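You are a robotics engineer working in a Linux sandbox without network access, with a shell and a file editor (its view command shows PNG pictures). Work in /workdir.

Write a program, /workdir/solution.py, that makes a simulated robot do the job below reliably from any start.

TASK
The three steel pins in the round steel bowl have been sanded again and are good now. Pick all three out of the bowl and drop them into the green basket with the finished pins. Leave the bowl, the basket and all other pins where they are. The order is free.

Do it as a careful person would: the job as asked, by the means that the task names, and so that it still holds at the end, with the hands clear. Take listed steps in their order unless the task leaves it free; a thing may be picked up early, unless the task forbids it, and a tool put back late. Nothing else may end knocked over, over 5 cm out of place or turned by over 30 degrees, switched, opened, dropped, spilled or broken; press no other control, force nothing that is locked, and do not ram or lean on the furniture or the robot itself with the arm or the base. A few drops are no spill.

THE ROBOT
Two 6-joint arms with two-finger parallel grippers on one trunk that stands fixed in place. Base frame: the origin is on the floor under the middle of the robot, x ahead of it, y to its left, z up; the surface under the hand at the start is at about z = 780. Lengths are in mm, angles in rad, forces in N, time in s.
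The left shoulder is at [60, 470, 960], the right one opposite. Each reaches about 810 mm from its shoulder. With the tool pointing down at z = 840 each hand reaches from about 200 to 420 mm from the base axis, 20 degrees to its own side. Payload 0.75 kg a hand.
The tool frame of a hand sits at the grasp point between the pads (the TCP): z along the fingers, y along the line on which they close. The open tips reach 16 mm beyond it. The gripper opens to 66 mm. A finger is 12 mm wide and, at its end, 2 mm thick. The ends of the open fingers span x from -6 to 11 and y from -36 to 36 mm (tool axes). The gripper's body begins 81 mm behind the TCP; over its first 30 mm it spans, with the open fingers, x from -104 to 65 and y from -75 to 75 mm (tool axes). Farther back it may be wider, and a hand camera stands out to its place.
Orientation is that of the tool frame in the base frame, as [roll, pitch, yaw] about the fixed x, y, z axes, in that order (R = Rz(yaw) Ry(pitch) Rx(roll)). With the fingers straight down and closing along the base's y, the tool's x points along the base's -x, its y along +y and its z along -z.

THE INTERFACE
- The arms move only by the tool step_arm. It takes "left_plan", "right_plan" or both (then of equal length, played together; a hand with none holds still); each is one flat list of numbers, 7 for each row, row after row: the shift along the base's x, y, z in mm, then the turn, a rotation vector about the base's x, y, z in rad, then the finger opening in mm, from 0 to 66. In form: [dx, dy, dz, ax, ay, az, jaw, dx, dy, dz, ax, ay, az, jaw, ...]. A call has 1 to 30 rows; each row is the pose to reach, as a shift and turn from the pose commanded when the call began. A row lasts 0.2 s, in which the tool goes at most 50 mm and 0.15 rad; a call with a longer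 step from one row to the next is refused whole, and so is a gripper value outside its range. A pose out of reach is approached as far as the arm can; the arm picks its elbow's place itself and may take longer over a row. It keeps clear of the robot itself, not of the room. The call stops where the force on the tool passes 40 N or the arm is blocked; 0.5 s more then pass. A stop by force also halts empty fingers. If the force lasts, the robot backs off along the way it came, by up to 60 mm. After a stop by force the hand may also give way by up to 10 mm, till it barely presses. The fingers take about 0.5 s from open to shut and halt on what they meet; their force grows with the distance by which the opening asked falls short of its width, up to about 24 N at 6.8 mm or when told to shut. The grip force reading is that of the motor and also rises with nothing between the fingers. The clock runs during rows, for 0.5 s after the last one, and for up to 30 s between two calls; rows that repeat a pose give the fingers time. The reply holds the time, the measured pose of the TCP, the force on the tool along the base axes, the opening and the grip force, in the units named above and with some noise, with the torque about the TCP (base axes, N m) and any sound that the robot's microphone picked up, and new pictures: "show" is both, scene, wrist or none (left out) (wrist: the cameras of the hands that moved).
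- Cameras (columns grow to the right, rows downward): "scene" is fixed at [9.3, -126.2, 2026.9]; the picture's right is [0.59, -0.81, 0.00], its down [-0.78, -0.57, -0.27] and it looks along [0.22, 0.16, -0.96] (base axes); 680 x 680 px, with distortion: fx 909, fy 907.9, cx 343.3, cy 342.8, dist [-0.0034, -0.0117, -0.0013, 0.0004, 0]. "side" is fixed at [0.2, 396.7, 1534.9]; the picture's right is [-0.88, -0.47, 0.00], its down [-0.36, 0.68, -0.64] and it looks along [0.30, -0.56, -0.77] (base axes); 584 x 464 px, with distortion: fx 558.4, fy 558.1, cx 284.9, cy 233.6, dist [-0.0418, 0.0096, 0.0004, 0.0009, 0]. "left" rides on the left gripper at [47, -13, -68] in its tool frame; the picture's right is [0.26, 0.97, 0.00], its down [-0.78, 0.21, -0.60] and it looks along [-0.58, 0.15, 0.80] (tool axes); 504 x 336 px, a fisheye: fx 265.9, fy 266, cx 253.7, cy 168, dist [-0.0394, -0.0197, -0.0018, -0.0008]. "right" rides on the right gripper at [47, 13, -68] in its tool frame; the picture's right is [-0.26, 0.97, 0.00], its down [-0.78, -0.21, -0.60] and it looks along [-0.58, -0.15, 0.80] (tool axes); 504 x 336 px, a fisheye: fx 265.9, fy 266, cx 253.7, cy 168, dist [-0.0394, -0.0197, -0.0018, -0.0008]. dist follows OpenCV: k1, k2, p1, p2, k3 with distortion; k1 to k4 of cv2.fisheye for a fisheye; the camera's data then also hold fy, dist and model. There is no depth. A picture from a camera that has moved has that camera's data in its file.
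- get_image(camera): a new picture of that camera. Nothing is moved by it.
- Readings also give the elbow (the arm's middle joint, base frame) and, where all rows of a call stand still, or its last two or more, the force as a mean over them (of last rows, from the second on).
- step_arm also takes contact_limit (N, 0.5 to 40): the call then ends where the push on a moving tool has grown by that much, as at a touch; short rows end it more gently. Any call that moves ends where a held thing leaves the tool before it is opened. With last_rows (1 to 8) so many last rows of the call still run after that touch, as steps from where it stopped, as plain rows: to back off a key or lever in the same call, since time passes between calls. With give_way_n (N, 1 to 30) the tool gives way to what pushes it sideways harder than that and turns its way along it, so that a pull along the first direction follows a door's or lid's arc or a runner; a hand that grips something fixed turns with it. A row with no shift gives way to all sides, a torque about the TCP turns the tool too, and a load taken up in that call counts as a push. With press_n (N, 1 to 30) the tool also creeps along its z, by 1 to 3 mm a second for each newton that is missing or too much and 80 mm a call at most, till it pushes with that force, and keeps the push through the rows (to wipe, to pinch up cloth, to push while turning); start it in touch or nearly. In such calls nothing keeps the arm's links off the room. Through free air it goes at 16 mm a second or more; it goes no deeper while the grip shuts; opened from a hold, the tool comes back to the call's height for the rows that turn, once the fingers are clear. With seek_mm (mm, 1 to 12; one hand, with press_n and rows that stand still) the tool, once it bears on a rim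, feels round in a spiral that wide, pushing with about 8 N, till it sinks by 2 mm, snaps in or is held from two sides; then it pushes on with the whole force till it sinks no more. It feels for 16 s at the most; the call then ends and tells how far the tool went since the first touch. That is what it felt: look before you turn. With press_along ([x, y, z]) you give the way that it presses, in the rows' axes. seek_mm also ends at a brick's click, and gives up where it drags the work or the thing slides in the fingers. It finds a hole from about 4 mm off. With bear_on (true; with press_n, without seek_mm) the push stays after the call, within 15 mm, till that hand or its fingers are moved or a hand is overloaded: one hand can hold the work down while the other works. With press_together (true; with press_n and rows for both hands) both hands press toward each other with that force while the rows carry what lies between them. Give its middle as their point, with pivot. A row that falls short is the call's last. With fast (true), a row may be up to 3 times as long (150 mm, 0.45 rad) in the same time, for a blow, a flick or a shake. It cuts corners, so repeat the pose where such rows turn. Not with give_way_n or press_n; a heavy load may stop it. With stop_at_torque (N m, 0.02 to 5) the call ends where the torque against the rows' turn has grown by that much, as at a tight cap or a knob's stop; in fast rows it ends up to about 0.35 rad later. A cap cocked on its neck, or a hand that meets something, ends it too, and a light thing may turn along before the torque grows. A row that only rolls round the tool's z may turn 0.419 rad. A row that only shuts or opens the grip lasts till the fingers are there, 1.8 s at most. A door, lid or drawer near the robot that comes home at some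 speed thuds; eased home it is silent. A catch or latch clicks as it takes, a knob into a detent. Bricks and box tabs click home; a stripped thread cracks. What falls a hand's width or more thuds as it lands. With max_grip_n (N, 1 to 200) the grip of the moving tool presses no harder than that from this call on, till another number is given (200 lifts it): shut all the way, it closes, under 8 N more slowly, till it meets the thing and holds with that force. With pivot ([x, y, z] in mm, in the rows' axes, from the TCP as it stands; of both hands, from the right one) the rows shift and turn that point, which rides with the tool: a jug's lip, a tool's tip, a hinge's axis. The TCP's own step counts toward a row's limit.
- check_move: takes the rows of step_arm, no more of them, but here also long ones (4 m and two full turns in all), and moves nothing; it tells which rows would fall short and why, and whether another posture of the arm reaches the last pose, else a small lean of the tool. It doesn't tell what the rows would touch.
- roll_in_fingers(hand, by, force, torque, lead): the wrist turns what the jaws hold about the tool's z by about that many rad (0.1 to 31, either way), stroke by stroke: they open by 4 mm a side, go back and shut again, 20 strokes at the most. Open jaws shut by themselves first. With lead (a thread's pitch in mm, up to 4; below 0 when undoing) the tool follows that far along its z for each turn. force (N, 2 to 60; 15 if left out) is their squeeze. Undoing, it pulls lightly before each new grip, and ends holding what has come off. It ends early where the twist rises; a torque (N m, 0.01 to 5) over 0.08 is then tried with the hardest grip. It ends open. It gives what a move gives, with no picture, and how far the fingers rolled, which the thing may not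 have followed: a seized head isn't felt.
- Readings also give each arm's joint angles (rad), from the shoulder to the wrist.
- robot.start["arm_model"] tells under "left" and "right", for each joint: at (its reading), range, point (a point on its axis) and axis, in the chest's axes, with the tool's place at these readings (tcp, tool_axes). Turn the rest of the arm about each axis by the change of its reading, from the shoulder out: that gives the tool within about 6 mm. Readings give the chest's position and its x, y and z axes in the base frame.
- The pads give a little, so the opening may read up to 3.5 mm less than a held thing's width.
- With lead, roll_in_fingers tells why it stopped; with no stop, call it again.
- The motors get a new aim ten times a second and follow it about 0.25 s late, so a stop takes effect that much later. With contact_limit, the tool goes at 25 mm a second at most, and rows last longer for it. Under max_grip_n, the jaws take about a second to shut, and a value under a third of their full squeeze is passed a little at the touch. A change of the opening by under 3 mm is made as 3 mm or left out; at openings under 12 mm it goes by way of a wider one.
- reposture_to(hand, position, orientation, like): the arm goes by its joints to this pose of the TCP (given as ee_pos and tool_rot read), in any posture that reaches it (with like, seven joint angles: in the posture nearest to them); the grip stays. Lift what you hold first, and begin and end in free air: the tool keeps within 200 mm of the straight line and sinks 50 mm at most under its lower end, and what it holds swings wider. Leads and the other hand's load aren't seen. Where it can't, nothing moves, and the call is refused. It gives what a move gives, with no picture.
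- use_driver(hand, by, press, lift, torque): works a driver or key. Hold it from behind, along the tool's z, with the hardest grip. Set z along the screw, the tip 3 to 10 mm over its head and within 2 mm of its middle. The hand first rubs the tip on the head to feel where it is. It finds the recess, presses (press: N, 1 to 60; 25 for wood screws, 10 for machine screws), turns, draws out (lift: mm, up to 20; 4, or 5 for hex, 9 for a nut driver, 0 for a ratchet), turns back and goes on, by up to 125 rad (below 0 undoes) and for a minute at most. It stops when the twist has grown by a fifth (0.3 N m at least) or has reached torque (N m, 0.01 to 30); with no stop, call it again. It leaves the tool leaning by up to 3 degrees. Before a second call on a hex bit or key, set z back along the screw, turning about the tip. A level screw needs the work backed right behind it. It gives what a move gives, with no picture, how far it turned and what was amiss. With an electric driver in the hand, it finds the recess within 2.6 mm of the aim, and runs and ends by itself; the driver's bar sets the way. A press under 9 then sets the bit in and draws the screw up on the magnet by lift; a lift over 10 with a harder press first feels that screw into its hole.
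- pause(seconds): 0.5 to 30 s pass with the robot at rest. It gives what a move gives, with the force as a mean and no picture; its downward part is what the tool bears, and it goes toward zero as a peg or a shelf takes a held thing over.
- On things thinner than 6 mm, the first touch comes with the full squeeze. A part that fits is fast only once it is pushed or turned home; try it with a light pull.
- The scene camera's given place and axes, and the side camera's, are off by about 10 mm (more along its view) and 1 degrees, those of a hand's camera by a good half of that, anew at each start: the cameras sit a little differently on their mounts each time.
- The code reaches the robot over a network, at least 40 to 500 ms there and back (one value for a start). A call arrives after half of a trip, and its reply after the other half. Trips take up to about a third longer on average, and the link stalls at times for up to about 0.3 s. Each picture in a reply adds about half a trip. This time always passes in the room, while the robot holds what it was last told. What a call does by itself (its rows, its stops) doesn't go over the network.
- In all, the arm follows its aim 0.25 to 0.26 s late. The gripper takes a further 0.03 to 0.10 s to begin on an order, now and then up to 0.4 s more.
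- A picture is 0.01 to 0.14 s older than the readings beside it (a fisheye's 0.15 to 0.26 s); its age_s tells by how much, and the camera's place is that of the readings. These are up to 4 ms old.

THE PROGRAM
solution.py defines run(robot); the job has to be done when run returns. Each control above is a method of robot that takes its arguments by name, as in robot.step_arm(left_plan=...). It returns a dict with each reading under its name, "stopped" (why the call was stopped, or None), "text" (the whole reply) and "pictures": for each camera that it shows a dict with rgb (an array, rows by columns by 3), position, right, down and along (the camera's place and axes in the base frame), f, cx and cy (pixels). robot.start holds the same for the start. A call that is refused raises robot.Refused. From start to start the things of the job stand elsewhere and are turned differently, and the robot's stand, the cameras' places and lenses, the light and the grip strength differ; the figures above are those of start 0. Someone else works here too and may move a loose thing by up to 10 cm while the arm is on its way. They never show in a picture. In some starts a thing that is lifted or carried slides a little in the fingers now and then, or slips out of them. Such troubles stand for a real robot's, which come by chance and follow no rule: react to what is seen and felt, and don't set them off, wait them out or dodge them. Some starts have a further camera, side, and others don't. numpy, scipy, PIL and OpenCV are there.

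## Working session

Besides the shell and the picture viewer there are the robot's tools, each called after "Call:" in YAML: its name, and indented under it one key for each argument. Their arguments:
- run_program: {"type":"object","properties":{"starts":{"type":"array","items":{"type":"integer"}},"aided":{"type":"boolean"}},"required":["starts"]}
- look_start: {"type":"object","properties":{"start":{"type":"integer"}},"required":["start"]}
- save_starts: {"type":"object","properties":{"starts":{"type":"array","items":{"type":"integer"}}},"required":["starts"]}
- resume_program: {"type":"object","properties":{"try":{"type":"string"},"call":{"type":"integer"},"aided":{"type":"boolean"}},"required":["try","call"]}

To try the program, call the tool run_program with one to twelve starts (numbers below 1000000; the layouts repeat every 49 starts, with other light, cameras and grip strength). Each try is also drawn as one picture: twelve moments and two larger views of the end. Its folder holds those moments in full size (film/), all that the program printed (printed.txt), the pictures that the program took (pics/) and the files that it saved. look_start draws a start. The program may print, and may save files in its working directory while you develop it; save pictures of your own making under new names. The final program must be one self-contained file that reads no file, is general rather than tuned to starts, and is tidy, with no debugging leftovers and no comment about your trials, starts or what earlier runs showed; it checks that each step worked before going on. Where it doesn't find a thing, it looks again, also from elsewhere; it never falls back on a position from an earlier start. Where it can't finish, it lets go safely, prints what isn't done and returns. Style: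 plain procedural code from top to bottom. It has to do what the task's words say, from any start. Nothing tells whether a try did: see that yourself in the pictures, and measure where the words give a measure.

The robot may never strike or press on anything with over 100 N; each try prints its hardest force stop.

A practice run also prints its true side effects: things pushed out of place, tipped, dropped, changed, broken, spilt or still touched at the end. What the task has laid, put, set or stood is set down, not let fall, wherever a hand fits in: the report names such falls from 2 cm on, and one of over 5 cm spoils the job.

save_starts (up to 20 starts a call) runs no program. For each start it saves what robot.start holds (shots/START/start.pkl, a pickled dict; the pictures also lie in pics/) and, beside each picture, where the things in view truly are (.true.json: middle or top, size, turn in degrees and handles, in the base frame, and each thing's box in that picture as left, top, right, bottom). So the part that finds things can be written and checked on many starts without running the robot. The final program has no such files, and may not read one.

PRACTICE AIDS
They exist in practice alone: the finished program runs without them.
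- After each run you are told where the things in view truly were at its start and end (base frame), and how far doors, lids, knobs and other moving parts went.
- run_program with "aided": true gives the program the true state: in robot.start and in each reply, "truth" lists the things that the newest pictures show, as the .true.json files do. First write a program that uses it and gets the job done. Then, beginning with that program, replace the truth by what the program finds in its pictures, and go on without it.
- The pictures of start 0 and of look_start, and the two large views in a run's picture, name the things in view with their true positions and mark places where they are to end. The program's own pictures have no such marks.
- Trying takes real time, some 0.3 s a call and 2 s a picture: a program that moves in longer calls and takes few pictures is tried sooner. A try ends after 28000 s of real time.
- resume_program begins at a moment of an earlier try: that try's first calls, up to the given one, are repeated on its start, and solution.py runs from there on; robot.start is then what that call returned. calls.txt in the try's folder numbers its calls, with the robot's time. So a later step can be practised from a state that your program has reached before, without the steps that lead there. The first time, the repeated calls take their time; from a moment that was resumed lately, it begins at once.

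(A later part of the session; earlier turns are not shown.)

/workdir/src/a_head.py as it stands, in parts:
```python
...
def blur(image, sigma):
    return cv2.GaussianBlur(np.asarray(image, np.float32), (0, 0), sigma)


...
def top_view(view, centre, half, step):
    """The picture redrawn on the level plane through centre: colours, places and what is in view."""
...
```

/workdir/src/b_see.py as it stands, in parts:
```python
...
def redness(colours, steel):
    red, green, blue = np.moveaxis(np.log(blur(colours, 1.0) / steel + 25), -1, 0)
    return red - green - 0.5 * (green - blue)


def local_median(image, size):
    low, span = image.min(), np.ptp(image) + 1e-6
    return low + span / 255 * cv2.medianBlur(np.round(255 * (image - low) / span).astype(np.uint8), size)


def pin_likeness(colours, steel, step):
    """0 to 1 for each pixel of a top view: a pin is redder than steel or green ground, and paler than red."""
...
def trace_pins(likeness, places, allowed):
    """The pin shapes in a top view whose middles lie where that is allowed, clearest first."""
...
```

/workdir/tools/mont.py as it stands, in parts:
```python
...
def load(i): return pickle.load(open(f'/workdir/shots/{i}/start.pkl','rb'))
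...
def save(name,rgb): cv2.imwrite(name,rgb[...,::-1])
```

```bash
cd /workdir && cat src/c_arm.py src/d_job.py
```

```text
# ---------------------------------------------------------------- moving an arm

def read_pose(reading, hand):
    return np.array(reading[hand + "_ee_pos"], float), Rotation.from_euler("xyz", reading[hand + "_tool_rot"]).as_matrix()


def new_arm(robot, hand):
    """All that is known of one arm: its last reading and command, and its calibration."""
    start = robot.start
    position, axes = read_pose(start, hand)
    camera = camera_view(start["pictures"][hand])
    shoulder = np.array(start["chest position"]) + np.array(start["chest axes"]).T @ start["arm_model"][hand]["point"][1]
    return {"robot": robot, "hand": hand, "shoulder": shoulder, "reading": start, "aim": (position, axes),
            "jaw": WIDE_OPEN, "lean": np.eye(3), "steel": np.ones(3),
            "mount": (axes.T @ (camera["position"] - position), axes.T @ camera["axes"]),
            "offsets": {name: np.zeros(3) for name in ("scene", "side") if name in start["pictures"]}}


def tip_pose(arm):
    """Where the fingertips are, and the tool's true axes."""
    position, axes = read_pose(arm["reading"], arm["hand"])
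    return position + arm["lean"] @ axes @ TIP, arm["lean"] @ axes


def opening(arm):
    return arm["reading"][arm["hand"] + "_opening"]


def holds_pin(arm):
    return arm["jaw"] == 0 and opening(arm) > 1.5


def shift(arm, move=(0, 0, 0), rotation=(0, 0, 0), pace=25.0, rest=0, **options):
    """Shift and turn the command, by pace mm a row on average; False where the call was stopped."""
    move, rotation = np.array(move, float), np.array(rotation, float)
    count = int(np.clip(np.ceil(max(np.linalg.norm(move) / pace, np.linalg.norm(rotation) / 0.09)), 1, 30 - rest))
    shares = np.arange(1, count + 1) / count
    shares = np.r_[(shares + (1 - np.cos(np.pi * shares)) / 2) / 2, np.ones(rest)]
    plan = [float(value) for share in shares for value in (*(share * move), *(share * rotation), arm["jaw"])]
    try:
        arm["reading"] = arm["robot"].step_arm(**{arm["hand"] + "_plan": plan}, **options)
    except arm["robot"].Refused:
        return False
    if arm["reading"]["stopped"] or "out of reach" in arm["reading"]["text"]:
        arm["aim"] = read_pose(arm["reading"], arm["hand"])
        return False
    arm["aim"] = (arm["aim"][0] + move, turn(rotation) @ arm["aim"][1])
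    return True


def go(arm, tip, axes, **options):
    """Send the fingertips straight to a place, with the tool truly along the given axes."""
    position, aimed = arm["aim"]
    rotation = Rotation.from_matrix(arm["lean"].T @ axes @ aimed.T).as_rotvec()
    return shift(arm, tip - axes @ TIP - position, rotation, **options)


def set_jaw(arm, width, **options):
    arm["jaw"] = width
    return shift(arm, **options)


def steer(arm, error, sink):
    """Move the fingertips sideways and down. The stiff wrist makes the first millimetres, the soft arm the rest."""
    fingers = arm["aim"][1][:, 2]
    swing = error * min(1.0, 4.0 / max(np.linalg.norm(error), 1e-6))
    rotation = np.cross(fingers, swing) / (WRIST_TO_TCP + TIP[2])
    return shift(arm, np.cross(rotation, WRIST_TO_TCP * fingers) + error - swing - sink * UP, rotation, pace=6.0)


def down_axes(heading):
    """Tool axes with the fingers straight down and the camera facing along heading."""
    return np.stack([-direction(heading), direction(heading + np.pi / 2), -UP], 1)


def outward(arm, place):
    return bearing(place - arm["shoulder"])


def within_reach(arm, tip, axes):
    wrist = tip - axes @ TIP - WRIST_TO_TCP * (arm["lean"].T @ axes)[:, 2]
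    return np.linalg.norm(wrist - arm["shoulder"]) <= WRIST_REACH


def reaching_axes(arm, tip, heading):
    """Tool axes for a heading, with the fingers as nearly down as the reach allows."""
    hinge = direction(outward(arm, tip) - np.pi / 2)
    for tilt in np.radians(np.arange(0, 76)):
        axes = turn(tilt * hinge) @ down_axes(heading)
        if within_reach(arm, tip, axes):
            break
    return axes


def withdraw(arm):
    """Draw the hand back along its fingers till they are above the things."""
    tip, axes = tip_pose(arm)
    if tip[2] > CLEAR_Z - 25:
        return True
    return go(arm, tip + axes[:, 2] * (CLEAR_Z - tip[2]) / min(axes[2, 2], -0.6), axes, pace=14.0)


def travel(arm, tip, heading, **options):
    """Go above the things to a place; after a stop, once more, unless a pin was lost."""
    held = holds_pin(arm)
    for _ in range(2):
        if withdraw(arm) and go(arm, tip, reaching_axes(arm, tip, heading), **options):
            return True
        if held and not holds_pin(arm):
            break
    return False


def park(arm):
    """Take the hand to its own side, out of the fixed cameras' view of the job."""
    return travel(arm, arm["shoulder"] + [210, -30 * np.sign(arm["shoulder"][1]), 90], 0.0, pace=35.0)


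def shoot(arm):
    """A picture from the hand's camera, taken once the arm has come to rest."""
    for _ in range(6):
        before = tip_pose(arm)[0]
        shift(arm, show="wrist")
        if np.linalg.norm(tip_pose(arm)[0] - before) < 1.5:
            break
    return {"picture": arm["reading"]["pictures"][arm["hand"]], "opening": opening(arm),
            "pose": read_pose(arm["reading"], arm["hand"])}


def look_at(arm, target, back, aside, above, swing=0.0):
    """A shot of the target, with the fingertips so far back, aside and above it; empty fingers open."""
    heading = outward(arm, target) + swing
    withdraw(arm)
    if not holds_pin(arm):
        arm["jaw"] = WIDE_OPEN
    travel(arm, target - back * direction(heading) + aside * direction(heading + np.pi / 2) + above * UP, heading, rest=2)
    return shoot(arm)


def hand_view(arm, shot):
    """A shot with its camera and the fingers where the calibration puts them."""
    position, axes = shot["pose"][0], arm["lean"] @ shot["pose"][1]
    fingers = [position + ((FINGER_OUTLINE + [0, shot["opening"] / 2, 0]) * [1, side, 1]) @ axes.T for side in (-1, 1)]
    return dict(shot["picture"], position=position + axes @ arm["mount"][0], axes=axes @ arm["mount"][1],
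                fingers=fingers, steel=arm["steel"])


def fixed_view(arm, name):
    """A new picture of a fixed camera, shifted so that it agrees with the arm."""
    view = camera_view(arm["robot"].get_image(camera=name)["pictures"][name])
    return dict(view, position=view["position"] + arm["offsets"][name])


# ---------------------------------------------------------------- looking for the things

def lookouts(arm):
    """Views of the hand's camera from high above the middle of the table, one after the other."""
    for x, y in ((360, -100), (360, 80), (280, -220)):
        yield hand_view(arm, look_at(arm, np.array([x, y, TABLE_Z]), 30, 0, 260))


def sight_bowl(arm, view):
    bowl = find_bowl(view, np.array([350, -100, TABLE_Z + BOWL_HEIGHT]), 250)
    return bowl if bowl is not None and flat_distance(bowl, arm["shoulder"]) < 700 else None


def bowl_in_shot(arm, shot, guess):
    view = hand_view(arm, shot)
    rough = find_bowl(view, guess, 130)
    return None if rough is None else fit_rim(view, rough)


def seek_bowl(arm, guess):
    """The middle of the bowl's rim, seen from above: where it is expected, or else where any camera shows it."""
    def guesses():
        if guess is not None:
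            yield guess
        park(arm)
        yield from [sight_bowl(arm, fixed_view(arm, name)) for name in arm["offsets"]]
        yield from (sight_bowl(arm, view) for view in lookouts(arm))

    for place in guesses():
        if place is not None:
            bowl = bowl_in_shot(arm, look_at(arm, place, 10, 0, 130), place)
            if bowl is not None:
                return bowl
    return None


def calibrate_mount(arm):
    """Find how the hand's camera truly sits, from its view of the fingers at three openings."""
    shots = []
    for width in (WIDE_OPEN, 44.0, 24.0):
        set_jaw(arm, width)
        shots.append(shoot(arm))
    mount = fit_mount(shots, *arm["mount"])
    if mount is not None:
        arm["mount"] = mount
    return mount is not None


def calibrate_lean(arm, bowl):
    """Find how the tool truly leans, from three views of the bowl's rim. Gives the rim's middle, or None."""
    def misfit(guess):
        leaning = dict(arm, lean=turn(guess[3:]))
        return np.concatenate([rim_misfit(hand_view(leaning, shot), guess[:3], edges)
                               for shot, edges in zip(shots, found)] + [guess[3:] / 0.03])

    shots, found = [], []
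    for back, aside, above in ((50, 25, 115), (30, -25, 85), (22, 0, 48)):
        shots.append(look_at(arm, bowl, back, aside, above))
        bowl = bowl_in_shot(arm, shots[-1], bowl)
        if bowl is None:
            return None
        found.append(rim_edges(hand_view(arm, shots[-1]), bowl, 2.5))
        if len(shots) > 1:
            fit = least_squares(misfit, np.r_[bowl, Rotation.from_matrix(arm["lean"]).as_rotvec()], x_scale="jac")
            fit = least_squares(misfit, fit.x, loss="cauchy", x_scale="jac")
            note("lean", np.degrees(fit.x[3:]), fit.x[:3], np.percentile(np.abs(fit.fun), [50, 80]) * 10, len(fit.fun))
            if np.percentile(np.abs(fit.fun), 80) > 3.0 or np.linalg.norm(fit.x[3:]) > 0.3:
                return None
            bowl, arm["lean"] = fit.x[:3], turn(fit.x[3:])
    arm["steel"] = plain_colour(hand_view(arm, shots[-1]), bowl - BOWL_DEPTH * UP, 50)
    return bowl


def calibrate(arm):
    """Bring the hand's camera and the fixed ones into line with the arm. Gives the bowl's place, or None."""
    mounted = False
    for attempt in range(4):
        arm["lean"] = np.eye(3)
        park(arm)
        before = {name: sight_bowl(arm, fixed_view(arm, name)) for name in arm["offsets"]}
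        before = {name: place for name, place in before.items() if place is not None}
        if not mounted:
            over = next(iter(before.values()), np.array([350, -100, TABLE_Z + BOWL_HEIGHT]))
            look_at(arm, over, 10, 30 * attempt, 130)
            mounted = calibrate_mount(arm)
        bowl = seek_bowl(arm, next(iter(before.values()), None)) if mounted else None
        bowl = None if bowl is None else calibrate_lean(arm, bowl)
        if bowl is None:
            continue
        park(arm)
        after = {name: sight_bowl(arm, fixed_view(arm, name)) for name in before}
        after = {name: place for name, place in after.items() if place is not None and flat_distance(place, bowl) < 50}
        if all(flat_distance(before[name], place) < 5 for name, place in after.items()) and (after or attempt):
            for name, place in after.items():
                arm["offsets"][name] = bowl - place
            return bowl
    return None


def seek_basket(arm, bowl, hand_views):
    """The basket as the first view shows it that does, the fixed cameras' coming first, or None."""
    for view in chain((fixed_view(arm, name) for name in arm["offsets"]), hand_views):
        basket = find_basket(view, np.array([450, 120, bowl[2] - BOWL_HEIGHT + BASKET_HEIGHT]), 300)
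        if basket is not None:
            return basket
    return None


def seek_basket_pins(arm, basket, expected):
    """The pins in the basket; while fewer than expected show, it is looked into from elsewhere."""
    end = drop_spots(arm, basket)[0]
    views = chain((fixed_view(arm, name) for name in arm["offsets"]),
                  (hand_view(arm, look_at(arm, end, 15, 0, 75, swing)) for swing in (-np.pi / 2, 0.0)))
    pins = []
    for view in views:
        pins = max(pins, pins_in_basket(view, basket), key=len)
        if len(pins) >= expected:
            break
    return pins


def seek_bowl_pins(arm, site):
    """The pins in the bowl, whose place is measured anew; None where the bowl itself isn't found."""
    empty_views = 0
    for _ in range(5):
        shot = look_at(arm, site["bowl"], 22, 0, 48, -0.9 * empty_views)
        bowl = bowl_in_shot(arm, shot, site["bowl"])
        if bowl is None or flat_distance(bowl, site["bowl"]) > 25:
            site["bowl"] = seek_bowl(arm, site["bowl"] if bowl is None else bowl)
            if site["bowl"] is None:
                return None
        else:
            site["pushed"] += (bowl - site["bowl"]) * FLAT
            site["bowl"] = bowl
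            pins = find_pins(hand_view(arm, shot), bowl - (BOWL_DEPTH - PIN_AXIS_HEIGHT) * UP, 42)
            empty_views += not pins
            if pins or empty_views == 2:
                return pins
    return None


def seek_lost_pins(arm, site, pictures, losses):
    """Pins that have turned up on the table or the bar near where one was lost, as the hand's camera measures them."""
    table = site["bowl"][2] - BOWL_HEIGHT
    park(arm)
    marks = []
    for name, before in pictures.items():
        after = fixed_view(arm, name)
        for place in losses:
            for mark in new_pins(before, after, np.r_[place[:2], table + PIN_AXIS_HEIGHT], site):
                if all(flat_distance(mark["centre"], other["centre"]) > 20 for other in marks):
                    marks.append(dict(mark, view=after))
    pins = []
    for mark in marks[:4]:
        views = [hand_view(arm, look_at(arm, mark["centre"], 10, 0, 125, swing)) for swing in (-1.5, 0.0, 1.5)]
        pairs = []
        for floor in (table, table + BAR_HEIGHT):
            place = at_height(mark["view"], mark["centre"], floor + PIN_AXIS_HEIGHT)
            sightings = [pin for view in views for pin in find_pins(view, place, 16)[:1]
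                         if abs(np.sin(pin["angle"] - mark["angle"])) < 0.4]
            pairs += [pair for pair in combinations(sightings, 2) if flat_distance(pair[0]["centre"], pair[1]["centre"]) < 6]
        if pairs:
            pin = max(chain(*pairs), key=lambda pin: pin["match"])
            top = np.r_[pin["centre"][:2], table + BAR_HEIGHT]
            pins.append(dict(pin, bar=red_places(views[1], top) if pin["centre"][2] < top[2] else []))
    return pins


# ---------------------------------------------------------------- room for the hand

def hand_points(jaw):
    """Points on the outside of the fingers, the camera and the body, from the fingertips, in tool axes."""
    fingers = [[edge * (5 + 0.3 * rise), side * (jaw / 2 + face * min(2 + 0.45 * rise, 26)), -rise]
               for rise, side, edge, face in product(range(0, 97, 6), (-1, 1), (-1, 0, 1), (0, 1))]
    camera = list(product((35, 58), (-25, 0, 25), (-76,)))
    body = [[x, y, z] for x, y, z in product(range(-107, 63, 13), range(-75, 76, 15), (-97, -127))
            if abs(y) <= 30 or abs(x) <= 35]
    return np.array(fingers + camera + body, float)


def wall_room(inset, height, wall):
    """How far points keep from a vessel's wall, all of them inside or all outside, or above it."""
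    heights, inner, outer = wall
    return max(np.maximum(gap, height - 2.5).min()
               for gap in (inset - np.interp(height, heights, inner), np.interp(height, heights, outer) - inset))


def room_round(points, site, bar=()):
    """How far points keep from the bowl, the basket and the bar."""
    bowl, basket = site["bowl"], site["basket"]
    room = min(wall_room(BOWL_RADIUS - np.linalg.norm((points - bowl) * FLAT, axis=1), points[:, 2] - bowl[2], BOWL_WALL),
               wall_room(inset_of(points, basket), points[:, 2] - basket["centre"][2], BASKET_WALL))
    if len(bar):
        room = min(room, np.maximum(cdist(points[:, :2], bar[:, :2]).min(1) - 3, points[:, 2] - bar[0, 2]).min())
    return room


def plan_grasp(arm, pin, neighbours, site, bar):
    """The grasp across the pin's shank that leaves the fingers the most room, or None."""
    heading = outward(arm, pin["centre"])
    heading += (pin["angle"] - heading + np.pi / 2) % np.pi - np.pi / 2
    along, across = direction(heading), direction(heading + np.pi / 2)
    grasps = []
    for slide, left, right in product((0.0, -4.0, 4.0), (5.5, 7.5, 9.0), (5.5, 7.5, 9.0)):
        middle = pin["centre"] + slide * along - PIN_AXIS_HEIGHT * UP
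        ends = np.array([middle + side * across + end * along for side in (left + 0.5, -right - 0.5) for end in (-5, 0, 5)])
        play = min([left - 3, right - 3] + [distance_to_pin(ends, other).min() - 3.5 for other in neighbours if other is not pin])
        hand = hand_points(left + right)
        for roll, pitch in np.radians(list(product((0, -7, 7, -14, 14, -21, 21), (0, -15, 15, -30, 30)))):
            axes = turn(roll * along + pitch * across) @ down_axes(heading)
            points = hand @ axes.T
            tip = middle + (left - right) / 2 * across - points[:, 2].min() * UP
            if within_reach(arm, tip, axes):
                room = room_round(tip + points, site, bar)
                merit = min(play, room) + 0.05 * (left + right) - 0.2 * abs(slide) - 5 * np.hypot(roll, pitch)
                grasps.append({"pin": pin, "tip": tip, "axes": axes, "heading": heading, "jaw": left + right,
                               "room": room, "merit": merit})
                if room >= play:
                    break
    return max(grasps, key=lambda grasp: grasp["merit"], default=None)


def drop_spots(arm, basket):
    """Places well inside the basket, at the height of its rim, the nearest first."""
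    x, y = square(BASKET_HALF[0], 5.0)
    inside = basket_inset(x, y) >= 58
    spots = basket["centre"] + x[inside, None] * direction(basket["angle"]) + y[inside, None] * direction(basket["angle"] + np.pi / 2)
    return spots[np.argsort(np.linalg.norm(spots - arm["shoulder"], axis=1))]


def plan_drop(arm, site):
    """The lowest pose over the nearest free spot of the basket in which the hand touches nothing, or None."""
    basket = site["basket"]
    hand = hand_points(20.0)
    for spot in drop_spots(arm, basket)[:150]:
        heading = outward(arm, spot)
        length = spot + np.array([-PIN_HALF_LENGTH, 0, PIN_HALF_LENGTH])[:, None] * direction(heading)
        if any(distance_to_pin(length, pin).min() < 16 for pin in site["lying"]):
            continue
        for height in np.arange(18.0, 150.0, 3.0):
            tip = spot + (height - BASKET_DEPTH) * UP
            axes = reaching_axes(arm, tip, heading)
            if not within_reach(arm, tip, axes):
                continue
            if room_round(tip + hand @ axes.T, site) >= 10:
                return tip, axes
    return None


# ---------------------------------------------------------------- the job

def lower_onto(arm, grasp, press):
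    """Steer the fingertips down on both sides of the pin, to its floor; press is how much deeper to feel for that."""
    back = grasp["axes"][:, 2] / grasp["axes"][2, 2]

    def state():
        offset = tip_pose(arm)[0] - grasp["tip"]
        return offset[2], offset[2] * back - offset

    arm["jaw"] = grasp["jaw"]
    for _ in range(14):
        height, error = state()
        note("steer", error @ direction(grasp["heading"]), error @ direction(grasp["heading"] + np.pi / 2), height)
        if height < 13.5 and abs(error @ grasp["axes"][:, 1]) < 0.9 and np.linalg.norm(error) < 2.2:
            break
        sink = np.clip(height - 11.0, 0, 12)
        if not steer(arm, error - sink * back * FLAT, sink):
            return False
    for goal in (3.5, 0.5 - press, 0.0):
        height, error = state()
        note("down", error @ direction(grasp["heading"]), error @ direction(grasp["heading"] + np.pi / 2), height)
        if goal == 0 and height < 1.8:
            break
        if np.linalg.norm(error) > 4 or not steer(arm, 0.6 * error - (height - goal) * back * FLAT, height - goal):
            return False
    note("floor", state()[0], arm["reading"]["right_contact_force"])
    shift(arm, 7 * UP, rest=1)      # takes the weight off the floor, so that the fingers don't drag the bowl
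    note("eased", state()[0], arm["reading"]["right_contact_force"])
    return state()[0] < 5.5


def pick(arm, site, pins, misses):
    """Take hold of the pin that is easiest to grasp. True where the shut fingers hold it."""
    grasps = [plan_grasp(arm, pin, pins, site, pin.get("bar", ())) for pin in pins]
    grasps = [grasp for grasp in grasps if grasp and grasp["room"] > (1 if "bar" in grasp["pin"] else -6)]
    if not grasps:
        return False
    grasp = sorted(grasps, key=lambda grasp: -grasp["merit"])[misses % len(grasps)]
    pin, axes = grasp["pin"], grasp["axes"]
    bar, back = pin.get("bar", ()), axes[:, 2] / axes[2, 2]
    arm["jaw"] = 36.0
    hover = grasp["tip"] + 32 * back - 4 * direction(grasp["heading"])
    while room_round(hover + hand_points(arm["jaw"]) @ axes.T, site, bar) < 5:
        hover = hover + 4 * back
    above = hover + max(CLEAR_Z - 25 - hover[2], 0) * back
    if not (go(arm, above, axes) and go(arm, hover, axes, pace=15.0, rest=1)):
        return False
    near = find_pins(hand_view(arm, shoot(arm)), pin["centre"], 30)
    same = [other for other in near if flat_distance(other["centre"], pin["centre"]) < 8
            and abs(np.sin(other["angle"] - pin["angle"])) < 0.3]
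    if not same:
        return False
    note("refind", same[0]["centre"] - pin["centre"], np.degrees(same[0]["angle"] - pin["angle"]), same[0]["match"], hover[2] - grasp["tip"][2])
    grasp["tip"] = grasp["tip"] + same[0]["centre"] - pin["centre"]
    if not lower_onto(arm, grasp, 4.0 if "bar" in pin else min(misses, 4.0)):
        return False
    set_jaw(arm, 0.0, rest=2)
    note("shut", opening(arm), tip_pose(arm)[0][2] - grasp["tip"][2], grasp["jaw"], grasp["room"], np.degrees(np.arccos(-axes[2, 2])))
    if opening(arm) > 7.5 and misses < 3:   # two pins, or a head
        set_jaw(arm, grasp["jaw"], rest=2)
    return holds_pin(arm)


def deliver(arm, site):
    """Carry the held pin over the basket and drop it in. True where it was let go there."""
    for _ in range(3):
        pose = plan_drop(arm, site)
        if pose is None:
            return False
        tip, axes = pose
        above, heading = np.r_[tip[:2], max(CLEAR_Z, tip[2] + 30)], outward(arm, tip)
        if not (travel(arm, above, heading) and holds_pin(arm)):
            return False
        basket = seek_basket(arm, site["bowl"], (hand_view(arm, look_at(arm, above, 0, 0, 90, swing)) for swing in (-1.5, 0.0)))
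        if basket is None:
            return False
        note("recheck", basket["centre"] - site["basket"]["centre"], np.degrees(basket["angle"] - site["basket"]["angle"]), inset_of(tip, basket) - inset_of(tip, site["basket"]))
        if flat_distance(basket["centre"], site["basket"]["centre"]) > 12 or abs(np.sin(basket["angle"] - site["basket"]["angle"])) > 0.08:
            site["basket"], site["lying"] = basket, seek_basket_pins(arm, basket, 0)
            continue
        if tip_pose(arm)[0][2] > above[2] + 40:
            travel(arm, above, heading)
        go(arm, tip, axes, pace=12.0, rest=1)
        note("release", tip - basket["centre"] + BASKET_DEPTH * UP, tip_pose(arm)[0] - tip, np.degrees(np.arccos(-axes[2, 2])), arm["reading"]["right_contact_force"])
        released = holds_pin(arm) and inset_of(tip_pose(arm)[0], basket) > 35
        if released:
            set_jaw(arm, 20.0, rest=2)
        go(arm, above + 25 * UP, reaching_axes(arm, above + 25 * UP, heading), pace=14.0)
        note("risen", tip_pose(arm)[0] - above)
        return released
    return False


def put_back(arm, site):
    """Lay the held pin back into the bowl."""
    heading = outward(arm, site["bowl"])
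    travel(arm, np.r_[site["bowl"][:2], CLEAR_Z], heading, rest=2)
    bowl = bowl_in_shot(arm, shoot(arm), site["bowl"])
    tip = (site["bowl"] if bowl is None else bowl) - (BOWL_DEPTH - 16) * UP
    travel(arm, np.r_[tip[:2], CLEAR_Z], heading)
    go(arm, tip, reaching_axes(arm, tip, heading), pace=12.0)
    set_jaw(arm, 16.0, rest=2)


def move_pins(arm):
    """Move the pins one by one. Gives how many are seen in the basket, and why it ended where that is too few."""
    site = {"bowl": calibrate(arm), "pushed": np.zeros(3)}
    if site["bowl"] is None:
        return 0, "the bowl was not found"
    pictures = {name: fixed_view(arm, name) for name in arm["offsets"]}
    finished, landed, dropped, misses, losses = None, 0, 0, 0, []
    for tries_left in range(14, -1, -1):
        site["basket"] = seek_basket(arm, site["bowl"], lookouts(arm))
        if site["basket"] is None:
            return landed, "the basket was not found"
        site["lying"] = seek_basket_pins(arm, site["basket"], 1 if finished is None else finished + dropped)
        finished = len(site["lying"]) if finished is None else finished
        landed = len(site["lying"]) - finished
        note("count", finished, landed, dropped, misses, site["pushed"])
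        if min(dropped, landed) >= PIN_COUNT:
            return landed, ""
        pins = seek_bowl_pins(arm, site)
        if pins is None:
            return landed, "the bowl was not found again"
        if not pins and landed < PIN_COUNT:
            pins = seek_lost_pins(arm, site, pictures, losses)
        if not pins:
            return landed, "the bowl is empty and no lost pin is in sight"
        if plan_drop(arm, site) is None:
            return landed, "the basket is out of reach"
        if tries_left == 0 or misses > 5 or np.linalg.norm(site["pushed"]) > 35:
            break
        picked = pick(arm, site, pins, misses)
        misses += 1
        if picked and deliver(arm, site):
            dropped, misses = dropped + 1, 0
        elif holds_pin(arm):
            put_back(arm, site)
        elif picked:
            losses.append(tip_pose(arm)[0])
        park(arm)
    return landed, "a pin could not be grasped and carried"


def run(robot):
    park(new_arm(robot, "left"))
    arm = new_arm(robot, "right")
    landed, reason = move_pins(arm)
    park(arm)
    if landed >= PIN_COUNT:
        print("Done: all three pins are in the basket.")
    else:
        print(f"Not done: {max(landed, 0)} of {PIN_COUNT} pins are seen in the basket; {reason}.")
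```

```bash
cd /workdir && cat tools/hook_slip.py tools/hook_move.py tools/devwrap.py tools/brief.sh; ls runs | tail -30; ls tools
```

```text
# dev hook: pins fall out of the fingers
import random as _r, os as _os
_r.seed(_os.urandom(8))
_SL={"n":0,"plan":{}}
_SL["plan"]={k:(kind,_r.uniform(*span)) for k,(kind,span) in zip(_r.sample([1,2,3],2),[("lift",(0.3,1.0)),("carry",(0.15,0.65))])}
class _Slip:
    def __init__(s,r): s.r=r; s.start=r.start; s.Refused=r.Refused; s.held=False; s.pos=None
    def __getattr__(s,n): return getattr(s.r,n)
    def step_arm(s,**k):
        if "right_plan" not in k: return s.r.step_arm(**k)
        p=np.array(k["right_plan"]).reshape(-1,7)
        kind="lift" if p[-1,2]>60 else "carry" if np.hypot(*p[-1,:2])>80 else None
        want=_SL["plan"].get(_SL["n"])
        if s.held and want and want[0]==kind:
            del _SL["plan"][_SL["n"]]
            end=p[-1]*want[1]; m=max(2,int(len(p)*want[1])+1)
            q=np.array([end*(i+1)/m for i in range(m)]+[end]*5); q[:,6]=0; q[m+1:m+3,6]=14
            out=dict(s.r.step_arm(right_plan=[float(v) for v in q.ravel()])); out["stopped"]="dev slip"
            note("SLIP",kind,want[1],out["right_ee_pos"],out["right_opening"]); s.held=False
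            return out
        out=s.r.step_arm(**k)
        held=p[-1,6]==0 and out["right_opening"]>1.5
        if held and not s.held: _SL["n"]+=1
        s.held=held
        return out
_run0=run
def run(robot): _run0(_Slip(robot))
_TRACE=("pick","deliver","put_back","seek_lost_pins","lower_onto","seek_bowl")

# dev hook: an arm plays the other person and drags the bowl or the basket
_CASES={  # basket x at the start -> what, before which call, shift, cameras
 371:("bowl",5,(-20,-80),"no side"), 479:("bowl",15,(-30,-70),""), 552:("bowl",19,(-40,-40),"no side"), 508:("bowl",28,(-10,-85),""),
 420:("basket","carry",(60,70),"no side"), 462:("basket","pick",(-50,75),""), 481:("bowl",48,(-25,-60),"no side"), 408:("basket","carry",(90,0),""),
 393:("none",0,(0,0),"blind"), 527:("basket","carry",(0,95),"blind")}
class _Person:
    def __init__(s,r):
        s.r=r; s.Refused=r.Refused; s.n=0; s.last=r.start; s.aim=read_pose(r.start,"right"); s.jaw=66.0
        s.truth={t["name"]:t for t in r.start["truth"]}
        s.basket=np.array(s.truth["green basket"]["centre"]); s.bowl=np.mean([t["centre"] for t in r.start["truth"] if t["name"]=="rejected pin"],0)
        s.case=_CASES[round(s.basket[0])]; s.done=s.case[0]=="none"; note("CASE",s.case)
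        s.start=dict(r.start); s.start["pictures"]={k:v for k,v in r.start["pictures"].items() if k!="side" or not s.case[3]}
    def __getattr__(s,n): return getattr(s.r,n)
    def get_image(s,**k):
        s.n+=1; out=dict(s.r.get_image(**k))
        if s.case[3]=="blind": out["pictures"]={c:dict(p,rgb=p["rgb"]*0+20) for c,p in out["pictures"].items()}
        return out
    def step_arm(s,**k):
        s.n+=1
        if "right_plan" in k and not s.done:
            p=np.array(k["right_plan"]).reshape(-1,7); what,when,by,_=s.case
            if (when=="carry" and p[-1,6]==0 and np.hypot(*p[-1,:2])>80) or (when=="pick" and p[-1,6]==0) or (isinstance(when,int) and s.n>=when):
                s.done=True; by=np.r_[by,0.]; u=by/np.linalg.norm(by); hand="right" if what=="bowl" else "left"
                a=new_arm(s.r,hand); a["reading"]=s.last; a["aim"]=s.aim if hand=="right" else read_pose(s.last,"left"); home=a["aim"]; a["jaw"]=0.0
                if what=="bowl": c=s.bowl*FLAT+818*UP; far=by+u*50
                else:
                    b={"centre":s.basket,"angle":np.radians(s.truth["green basket"]["yaw"]+90)}; c=s.basket*FLAT+835*UP
                    while inset_of(c+u,b)>80: c=c+u
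                    far=by+u*42
                h=outward(a,c)
                for t in (c+90*UP,c,c+far,c+far-u*20,c+far-u*20+100*UP): go(a,t,reaching_axes(a,t,h),pace=25 if t[2]>850 else 10)
                a["jaw"]=s.jaw if hand=="right" else 66.0
                shift(a,home[0]-a["aim"][0],Rotation.from_matrix(home[1]@a["aim"][1].T).as_rotvec(),rest=2); note("MOVED",what,by)
        out=s.r.step_arm(**k); s.last=out
        if "right_plan" in k:
            p=np.array(k["right_plan"]).reshape(-1,7)[-1]; s.jaw=p[6]
            s.aim=read_pose(out,"right") if out["stopped"] else (s.aim[0]+p[:3],turn(p[3:6])@s.aim[1])
        return out
_run0=run
def run(robot): _run0(_Person(robot))
_TRACE=("pick","deliver","put_back","seek_lost_pins","lower_onto","seek_bowl","calibrate_lean","calibrate")


# ======== development wrapper (never part of the final program) ========
import pickle as _pk, traceback as _tb
_LOG=[]; _TXT=[]
def _f(a):
    if isinstance(a,np.ndarray): return '['+' '.join('%.1f'%v for v in a.ravel())+']' if a.size<10 else 'arr'
    if isinstance(a,(float,np.floating)): return '%.2f'%a
    if isinstance(a,(list,tuple)): return '('+', '.join(_f(v) for v in a)+')'
    if isinstance(a,dict): return 'view' if 'rgb' in a else 'arm' if 'robot' in a else 'shot' if 'picture' in a else '{'+' '.join(k+':'+_f(v) for k,v in a.items() if k!='pin')+'}'
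    return str(a)
_N=[0,0.0]
def note(*a): _TXT.append('#%d t%.0f '%tuple(_N)+' '.join(_f(v) for v in a))
class _Robot:
    def __init__(s,r): s.r=r; s.start=r.start; s.Refused=r.Refused
    def __getattr__(s,n):
        def call(**k):
            out=getattr(s.r,n)(**k); _N[0]+=1; _N[1]=out.get('t',_N[1]); _LOG.append(('call',n,k,out))
            extra=[l for l in out['text'].split('\n') if n!='get_image' and not l.startswith(('t:','left_','right_','chest','right joints','left joints'))]
            if out.get('stopped') or extra: note('  !!',n,out.get('stopped'),extra)
            return out
        return call
def _wrap(name,keep):
    fn=globals()[name]
    def w(*a,**k):
        out=fn(*a,**k)
        if keep: _LOG.append(('fn',name,[x for x in a if not (isinstance(x,dict) and 'robot' in x)],out))
        note('  .',name,out if name!='fit_mount' or out is None else out[0]); return out
    globals()[name]=w
for _n in ('find_bowl','fit_rim','find_basket','fit_mount','find_pins','pins_in_basket','new_pins'): _wrap(_n,True)
for _n in globals().get('_TRACE',()): _wrap(_n,False)
_run=run
def run(robot):
    _LOG.append(('start','',{},robot.start))
    try: _run(_Robot(robot))
    except Exception: _TXT.append(_tb.format_exc()); print(_tb.format_exc()[-600:])
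    _pk.dump(_LOG,open('log.pkl','wb')); open('notes.txt','w').write('\n'.join(_TXT)+'\n')
#!/bin/bash
# one line for each try of a run
for d in /workdir/runs/$1_start*; do
  echo "$(basename $d) side=$([ -f $d/pics/000_side.png ] && echo 1 || echo 0) leans=$(grep -c ' lean ' $d/notes.txt) res=$(grep ' lean ' $d/notes.txt | sed 's/.*\[\(.*\)\] [0-9]*$/\1/' | paste -sd,) stops=$(grep -c '!!' $d/notes.txt) shut=$(grep ' shut ' $d/notes.txt | awk '{printf "%s@%s ",$4,$5}') $(grep ' count ' $d/notes.txt | tail -1 | cut -d' ' -f2-) nref=$(grep -c refind $d/notes.txt) nre=$(grep -c recheck $d/notes.txt)"
done
013_start490000
013_start490001
013_start4906
013_start4907
013_start735002
013_start735003
013_start980008
013_start980009
013_start98004
013_start98005
014_start20
014_start21
014_start22
014_start23
014_start24
014_start25
014_start26
014_start27
014_start28
014_start29
015_start100
015_start101
015_start102
015_start103
015_start104
015_start105
015_start106
015_start107
015_start98
015_start99
bask.pkl
bask1.py
bask2.py
bask3.py
bask_data.py
brief.sh
cam.py
devwrap.py
diff1.py
drag.py
drag2.py
e1.py
e2.py
e3.py
e4.py
explib.py
feat.py
fing.pkl
fing.py
hook_move.py
hook_slip.py
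hook_watch.py
kin.py
margins.py
mont.py
pins1.py
pins2.py
pins3.py
pins4.py
pins5.py
pins6.py
pins7.py
pinviews.pkl
rechk.py
rim.py
see.py
strays.pkl
```

```bash
cd /workdir && ls runs | grep -E '^012' ; grep -nE 'SLIP|new_pins|seek_lost|find_pins' runs/012_start57/notes.txt | cut -c1-700 | tail -20; cat tools/margins.py | head -30
```

```text
012_start57
012_start58
012_start59
012_start60
012_start61
012_start62
90:#86 t136   . find_pins ({centre:[304.0 -106.9 789.9] angle:1.60 match:0.86})
115:#105 t168   . find_pins ()
118:#107 t172   . find_pins ()
119:#109 t175   . new_pins ({centre:[282.0 1.1 786.2] angle:1.26 match:0.56}, {centre:[277.0 9.5 786.2] angle:1.26 match:0.38})
120:#109 t175   . new_pins ({centre:[282.3 1.4 786.2] angle:1.30 match:0.57}, {centre:[277.3 10.4 786.2] angle:1.30 match:0.37})
121:#110 t175   . new_pins ({centre:[301.0 38.5 786.2] angle:1.39 match:0.71}, {centre:[309.0 43.5 786.2] angle:1.37 match:0.62})
122:#110 t175   . new_pins ({centre:[301.5 21.5 786.2] angle:1.25 match:0.34})
123:#116 t195   . find_pins ({centre:[266.5 -5.9 786.2] angle:3.00 match:0.46}, {centre:[289.5 -6.3 786.2] angle:1.66 match:0.44})
124:#116 t195   . find_pins ({centre:[267.5 7.1 786.2] angle:-0.03 match:0.67}, {centre:[301.0 3.6 786.2] angle:0.24 match:0.44})
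125:#116 t195   . find_pins ({centre:[276.0 16.1 786.2] angle:1.36 match:0.71}, {centre:[277.5 5.6 786.2] angle:-0.05 match:0.36})
126:#116 t195   . find_pins ({centre:[294.2 -0.3 819.2] angle:0.19 match:0.43})
127:#116 t195   . find_pins ({centre:[266.2 -0.8 819.2] angle:3.06 match:0.66}, {centre:[293.7 23.2 819.2] angle:0.11 match:0.40})
128:#116 t195   . find_pins ({centre:[284.2 7.7 819.2] angle:1.46 match:0.74}, {centre:[267.7 -0.8 819.2] angle:-0.04 match:0.63})
129:#122 t214   . find_pins ()
130:#122 t214   . find_pins ({centre:[294.0 29.6 786.2] angle:0.03 match:0.60})
131:#122 t214   . find_pins ()
132:#122 t214   . find_pins ({centre:[281.3 28.6 819.2] angle:-0.03 match:0.59}, {centre:[280.9 3.1 819.2] angle:1.75 match:0.43})
133:#122 t214   . find_pins ({centre:[287.7 24.6 819.2] angle:0.03 match:0.55}, {centre:[271.9 1.1 819.2] angle:2.73 match:0.35})
134:#122 t214   . find_pins ({centre:[283.9 5.7 819.2] angle:1.46 match:0.79})
135:#122 t214   . seek_lost_pins ()
import pickle,sys,glob,os,numpy as np
from multiprocessing import Pool
src=''.join(open(f'/workdir/src/{n}').read() for n in ('a_head.py','b_see.py'))
src=src.replace("    return places[best] if score[best] > 0.25 else None","    M.append(float(score[best]))\n    return places[best] if score[best] > 0.25 else None")
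src=src.replace("    return centre if (np.abs(fit.fun) < 1.5).sum() >= 30 else None","    M.append(int((np.abs(fit.fun) < 1.5).sum()))\n    return centre if (np.abs(fit.fun) < 1.5).sum() >= 30 else None")
src=src.replace("    if (np.abs(fit.fun) < 1.0).sum() < 30 * len(shots):","    M.append(int((np.abs(fit.fun) < 1.0).sum()/len(shots)))\n    if (np.abs(fit.fun) < 1.0).sum() < 30 * len(shots):")
M=[]; exec(src); cv2.setNumThreads(1)
def one(d):
    L=pickle.load(open(d+'/log.pkl','rb')); out=[]; n=os.path.basename(d)
    for i,l in enumerate(L):
        if l[0]!='fn': continue
        if l[1] in ('find_bowl','fit_rim','fit_mount'):
            M.clear(); globals()[l[1]](*l[2])
            kind=l[1]+('' if l[1]=='fit_mount' else '_hand' if 'fingers' in l[2][0] else '_%d'%l[2][0]['rgb'].shape[0])
            out.append((kind,round(M[-1],2) if M else -1,n,i))
        if l[1]=='find_pins': out+= [('pin',round(p['match'],2),n,i) for p in l[3]]
        if l[1]=='pins_in_basket': out+= [('bpin',round(p['match'],2),n,i) for p in l[3]]
    return out
ds=[d for r in sys.argv[1:] for d in sorted(glob.glob(f'/workdir/runs/{r}_start*'))]
with Pool(2) as p: R=sum(p.map(one,ds),[])
for k in sorted({r[0] for r in R}):
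    r=sorted([x[1:] for x in R if x[0]==k]); print(k,len(r),'med',r[len(r)//2][0],r[:5])
```

View /workdir/view/lost.png

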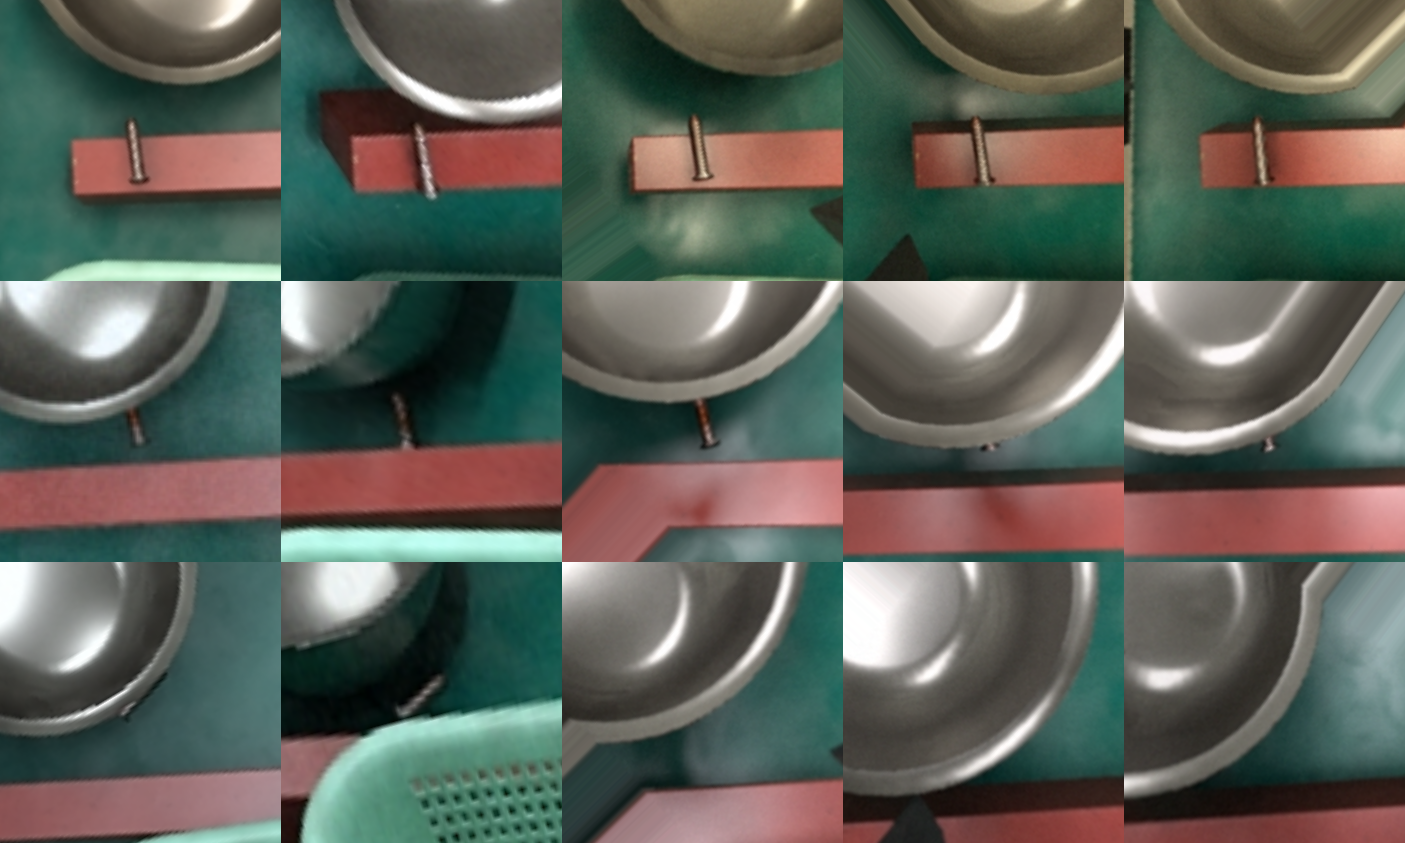

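```bash
cd /workdir && cat > tools/onbar.py <<'EOF'
import pickle,sys,numpy as np
exec(''.join(open(f'/workdir/src/{n}').read() for n in ('a_head.py','b_see.py')))
from PIL import Image
rows=[]
def generic(colours,step,size=15):
    logs=np.log(blur(colours,1.0)+25)
    return np.max([np.abs(logs[...,c]-local_median(logs[...,c],2*round(size/2/step)+1)) for c in range(3)],0)
for d in ('012_start57','012_start58'):
    L=pickle.load(open(f'/workdir/runs/{d}/log.pkl','rb'))
    i0=[i for i,l in enumerate(L) if l[0]=='fn' and l[1]=='new_pins'][0]
    calls=[l for l in L[i0:] if l[0]=='fn' and l[1]=='find_pins']
    calls=calls[3:6] if d.endswith('57') else calls[0:3]
    row=[]
    for l in calls:
        view,around,reach=l[2]
        colours,places,seen=top_view(view,around,38,0.5)
        light=np.log(colours[...,1]+25); ribs=blur(np.abs(blur(light,0.7)-blur(light,2.0)),1.5)
        lk=pin_likeness(colours,view['steel'],0.5)*np.clip((ribs-0.01)/0.02,0,1)
        g=np.clip((generic(colours,0.5)-0.06)/0.12,0,1)
        row+= [colours,np.dstack([lk*255]*3),np.dstack([g*255]*3)]
        print(d,[(p['centre'].round(1).tolist(),round(p['angle'],2),round(p['match'],2)) for p in trace_pins(g,places,np.linalg.norm(places-around,axis=-1)<=16)])
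    rows.append(np.hstack(row))
Image.fromarray(np.vstack(rows).clip(0,255).astype(np.uint8)).save('/workdir/view/onbar.png')
EOF
python3 tools/onbar.py
```

```text
012_start57 [([282.3, 6.2, 819.2], np.float64(1.46), np.float64(0.59)), ([290.2, 14.1, 819.2], np.float64(1.55), np.float64(0.36))]
012_start57 [([296.7, -5.8, 819.2], np.float64(0.06), np.float64(0.77)), ([284.7, 11.7, 819.2], np.float64(1.25), np.float64(0.58)), ([269.6, -9.3, 819.2], np.float64(2.52), np.float64(0.5))]
012_start57 [([283.2, 8.2, 819.2], np.float64(1.52), np.float64(0.63)), ([291.2, 9.2, 819.2], np.float64(1.57), np.float64(0.54)), ([266.5, -3.3, 819.2], np.float64(-0.41), np.float64(0.67))]
012_start58 [([387.4, -33.0, 785.8], np.float64(1.95), np.float64(0.59)), ([378.4, -33.0, 785.8], np.float64(1.98), np.float64(0.52))]
012_start58 [([391.0, -6.5, 785.8], np.float64(3.07), np.float64(0.77)), ([380.4, -20.5, 785.8], np.float64(2.94), np.float64(0.44)), ([332.5, -31.8, 785.8], np.float64(3.14), np.float64(0.71)), ([367.9, -30.5, 785.8], np.float64(-0.02), np.float64(0.45))]
012_start58 [([378.3, -33.0, 785.8], np.float64(2.73), np.float64(0.83)), ([393.0, -28.0, 785.8], np.float64(2.61), np.float64(0.54))]
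```

View /workdir/view/onbar.png

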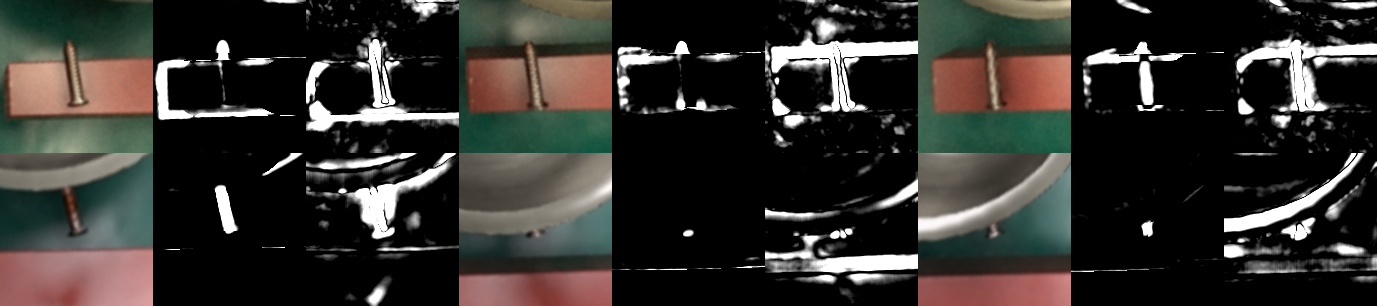

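```bash
cd /workdir && cat > tools/onbar2.py <<'EOF'
import pickle,sys,numpy as np
exec(''.join(open(f'/workdir/src/{n}').read() for n in ('a_head.py','b_see.py')))
np.set_printoptions(linewidth=200,precision=2,suppress=True)
L=pickle.load(open('/workdir/runs/012_start57/log.pkl','rb'))
i0=[i for i,l in enumerate(L) if l[0]=='fn' and l[1]=='new_pins'][0]
for l in [l for l in L[i0:] if l[0]=='fn' and l[1]=='find_pins'][3:6]:
    view,around,reach=l[2]
    colours,places,seen=top_view(view,around,38,0.5)
    tone=redness(colours,view['steel']); ground=local_median(tone,69)
    red=np.log(blur(colours,1.0)[...,0]+25)
    r=84; s=slice(52,94,2)
    print('tone',tone[r,s]); print('grnd',ground[r,s]); print('red ',(red-local_median(red,69))[r,s]); print()
EOF
python3 tools/onbar2.py
```

```text
tone [0.19 0.19 0.18 0.17 0.17 0.17 0.16 0.18 0.21 0.22 0.13 0.08 0.07 0.08 0.13 0.17 0.17 0.19 0.2  0.22 0.23]
grnd [0.18 0.18 0.18 0.18 0.18 0.18 0.18 0.18 0.19 0.19 0.19 0.19 0.19 0.19 0.19 0.19 0.2  0.2  0.2  0.21 0.21]
red  [ 0.15  0.13  0.11  0.08  0.05  0.02 -0.01 -0.09 -0.4  -0.72 -0.46 -0.09  0.   -0.2  -0.37 -0.14  0.03  0.05  0.04  0.04  0.05]

tone [0.26 0.25 0.25 0.24 0.22 0.23 0.22 0.21 0.22 0.2  0.11 0.08 0.07 0.08 0.12 0.15 0.15 0.16 0.17 0.18 0.19]
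grnd [0.22 0.22 0.21 0.2  0.19 0.19 0.19 0.19 0.19 0.19 0.19 0.19 0.19 0.19 0.19 0.19 0.19 0.19 0.19 0.19 0.19]
red  [ 0.14  0.12  0.09  0.06  0.03 -0.   -0.05 -0.1  -0.29 -0.53 -0.29  0.08  0.19  0.01 -0.22 -0.09  0.08  0.11  0.11  0.1   0.11]

tone [0.47 0.46 0.44 0.44 0.44 0.45 0.43 0.4  0.33 0.2  0.11 0.08 0.07 0.08 0.16 0.31 0.42 0.46 0.48 0.48 0.48]
grnd [0.38 0.39 0.39 0.4  0.4  0.41 0.41 0.42 0.43 0.43 0.43 0.43 0.43 0.43 0.43 0.43 0.43 0.43 0.43 0.43 0.43]
red  [ 0.05  0.05  0.03  0.03  0.01 -0.02 -0.04 -0.08 -0.18 -0.2   0.02  0.25  0.28  0.06 -0.16 -0.23 -0.2  -0.15 -0.12 -0.06  0.01]
```

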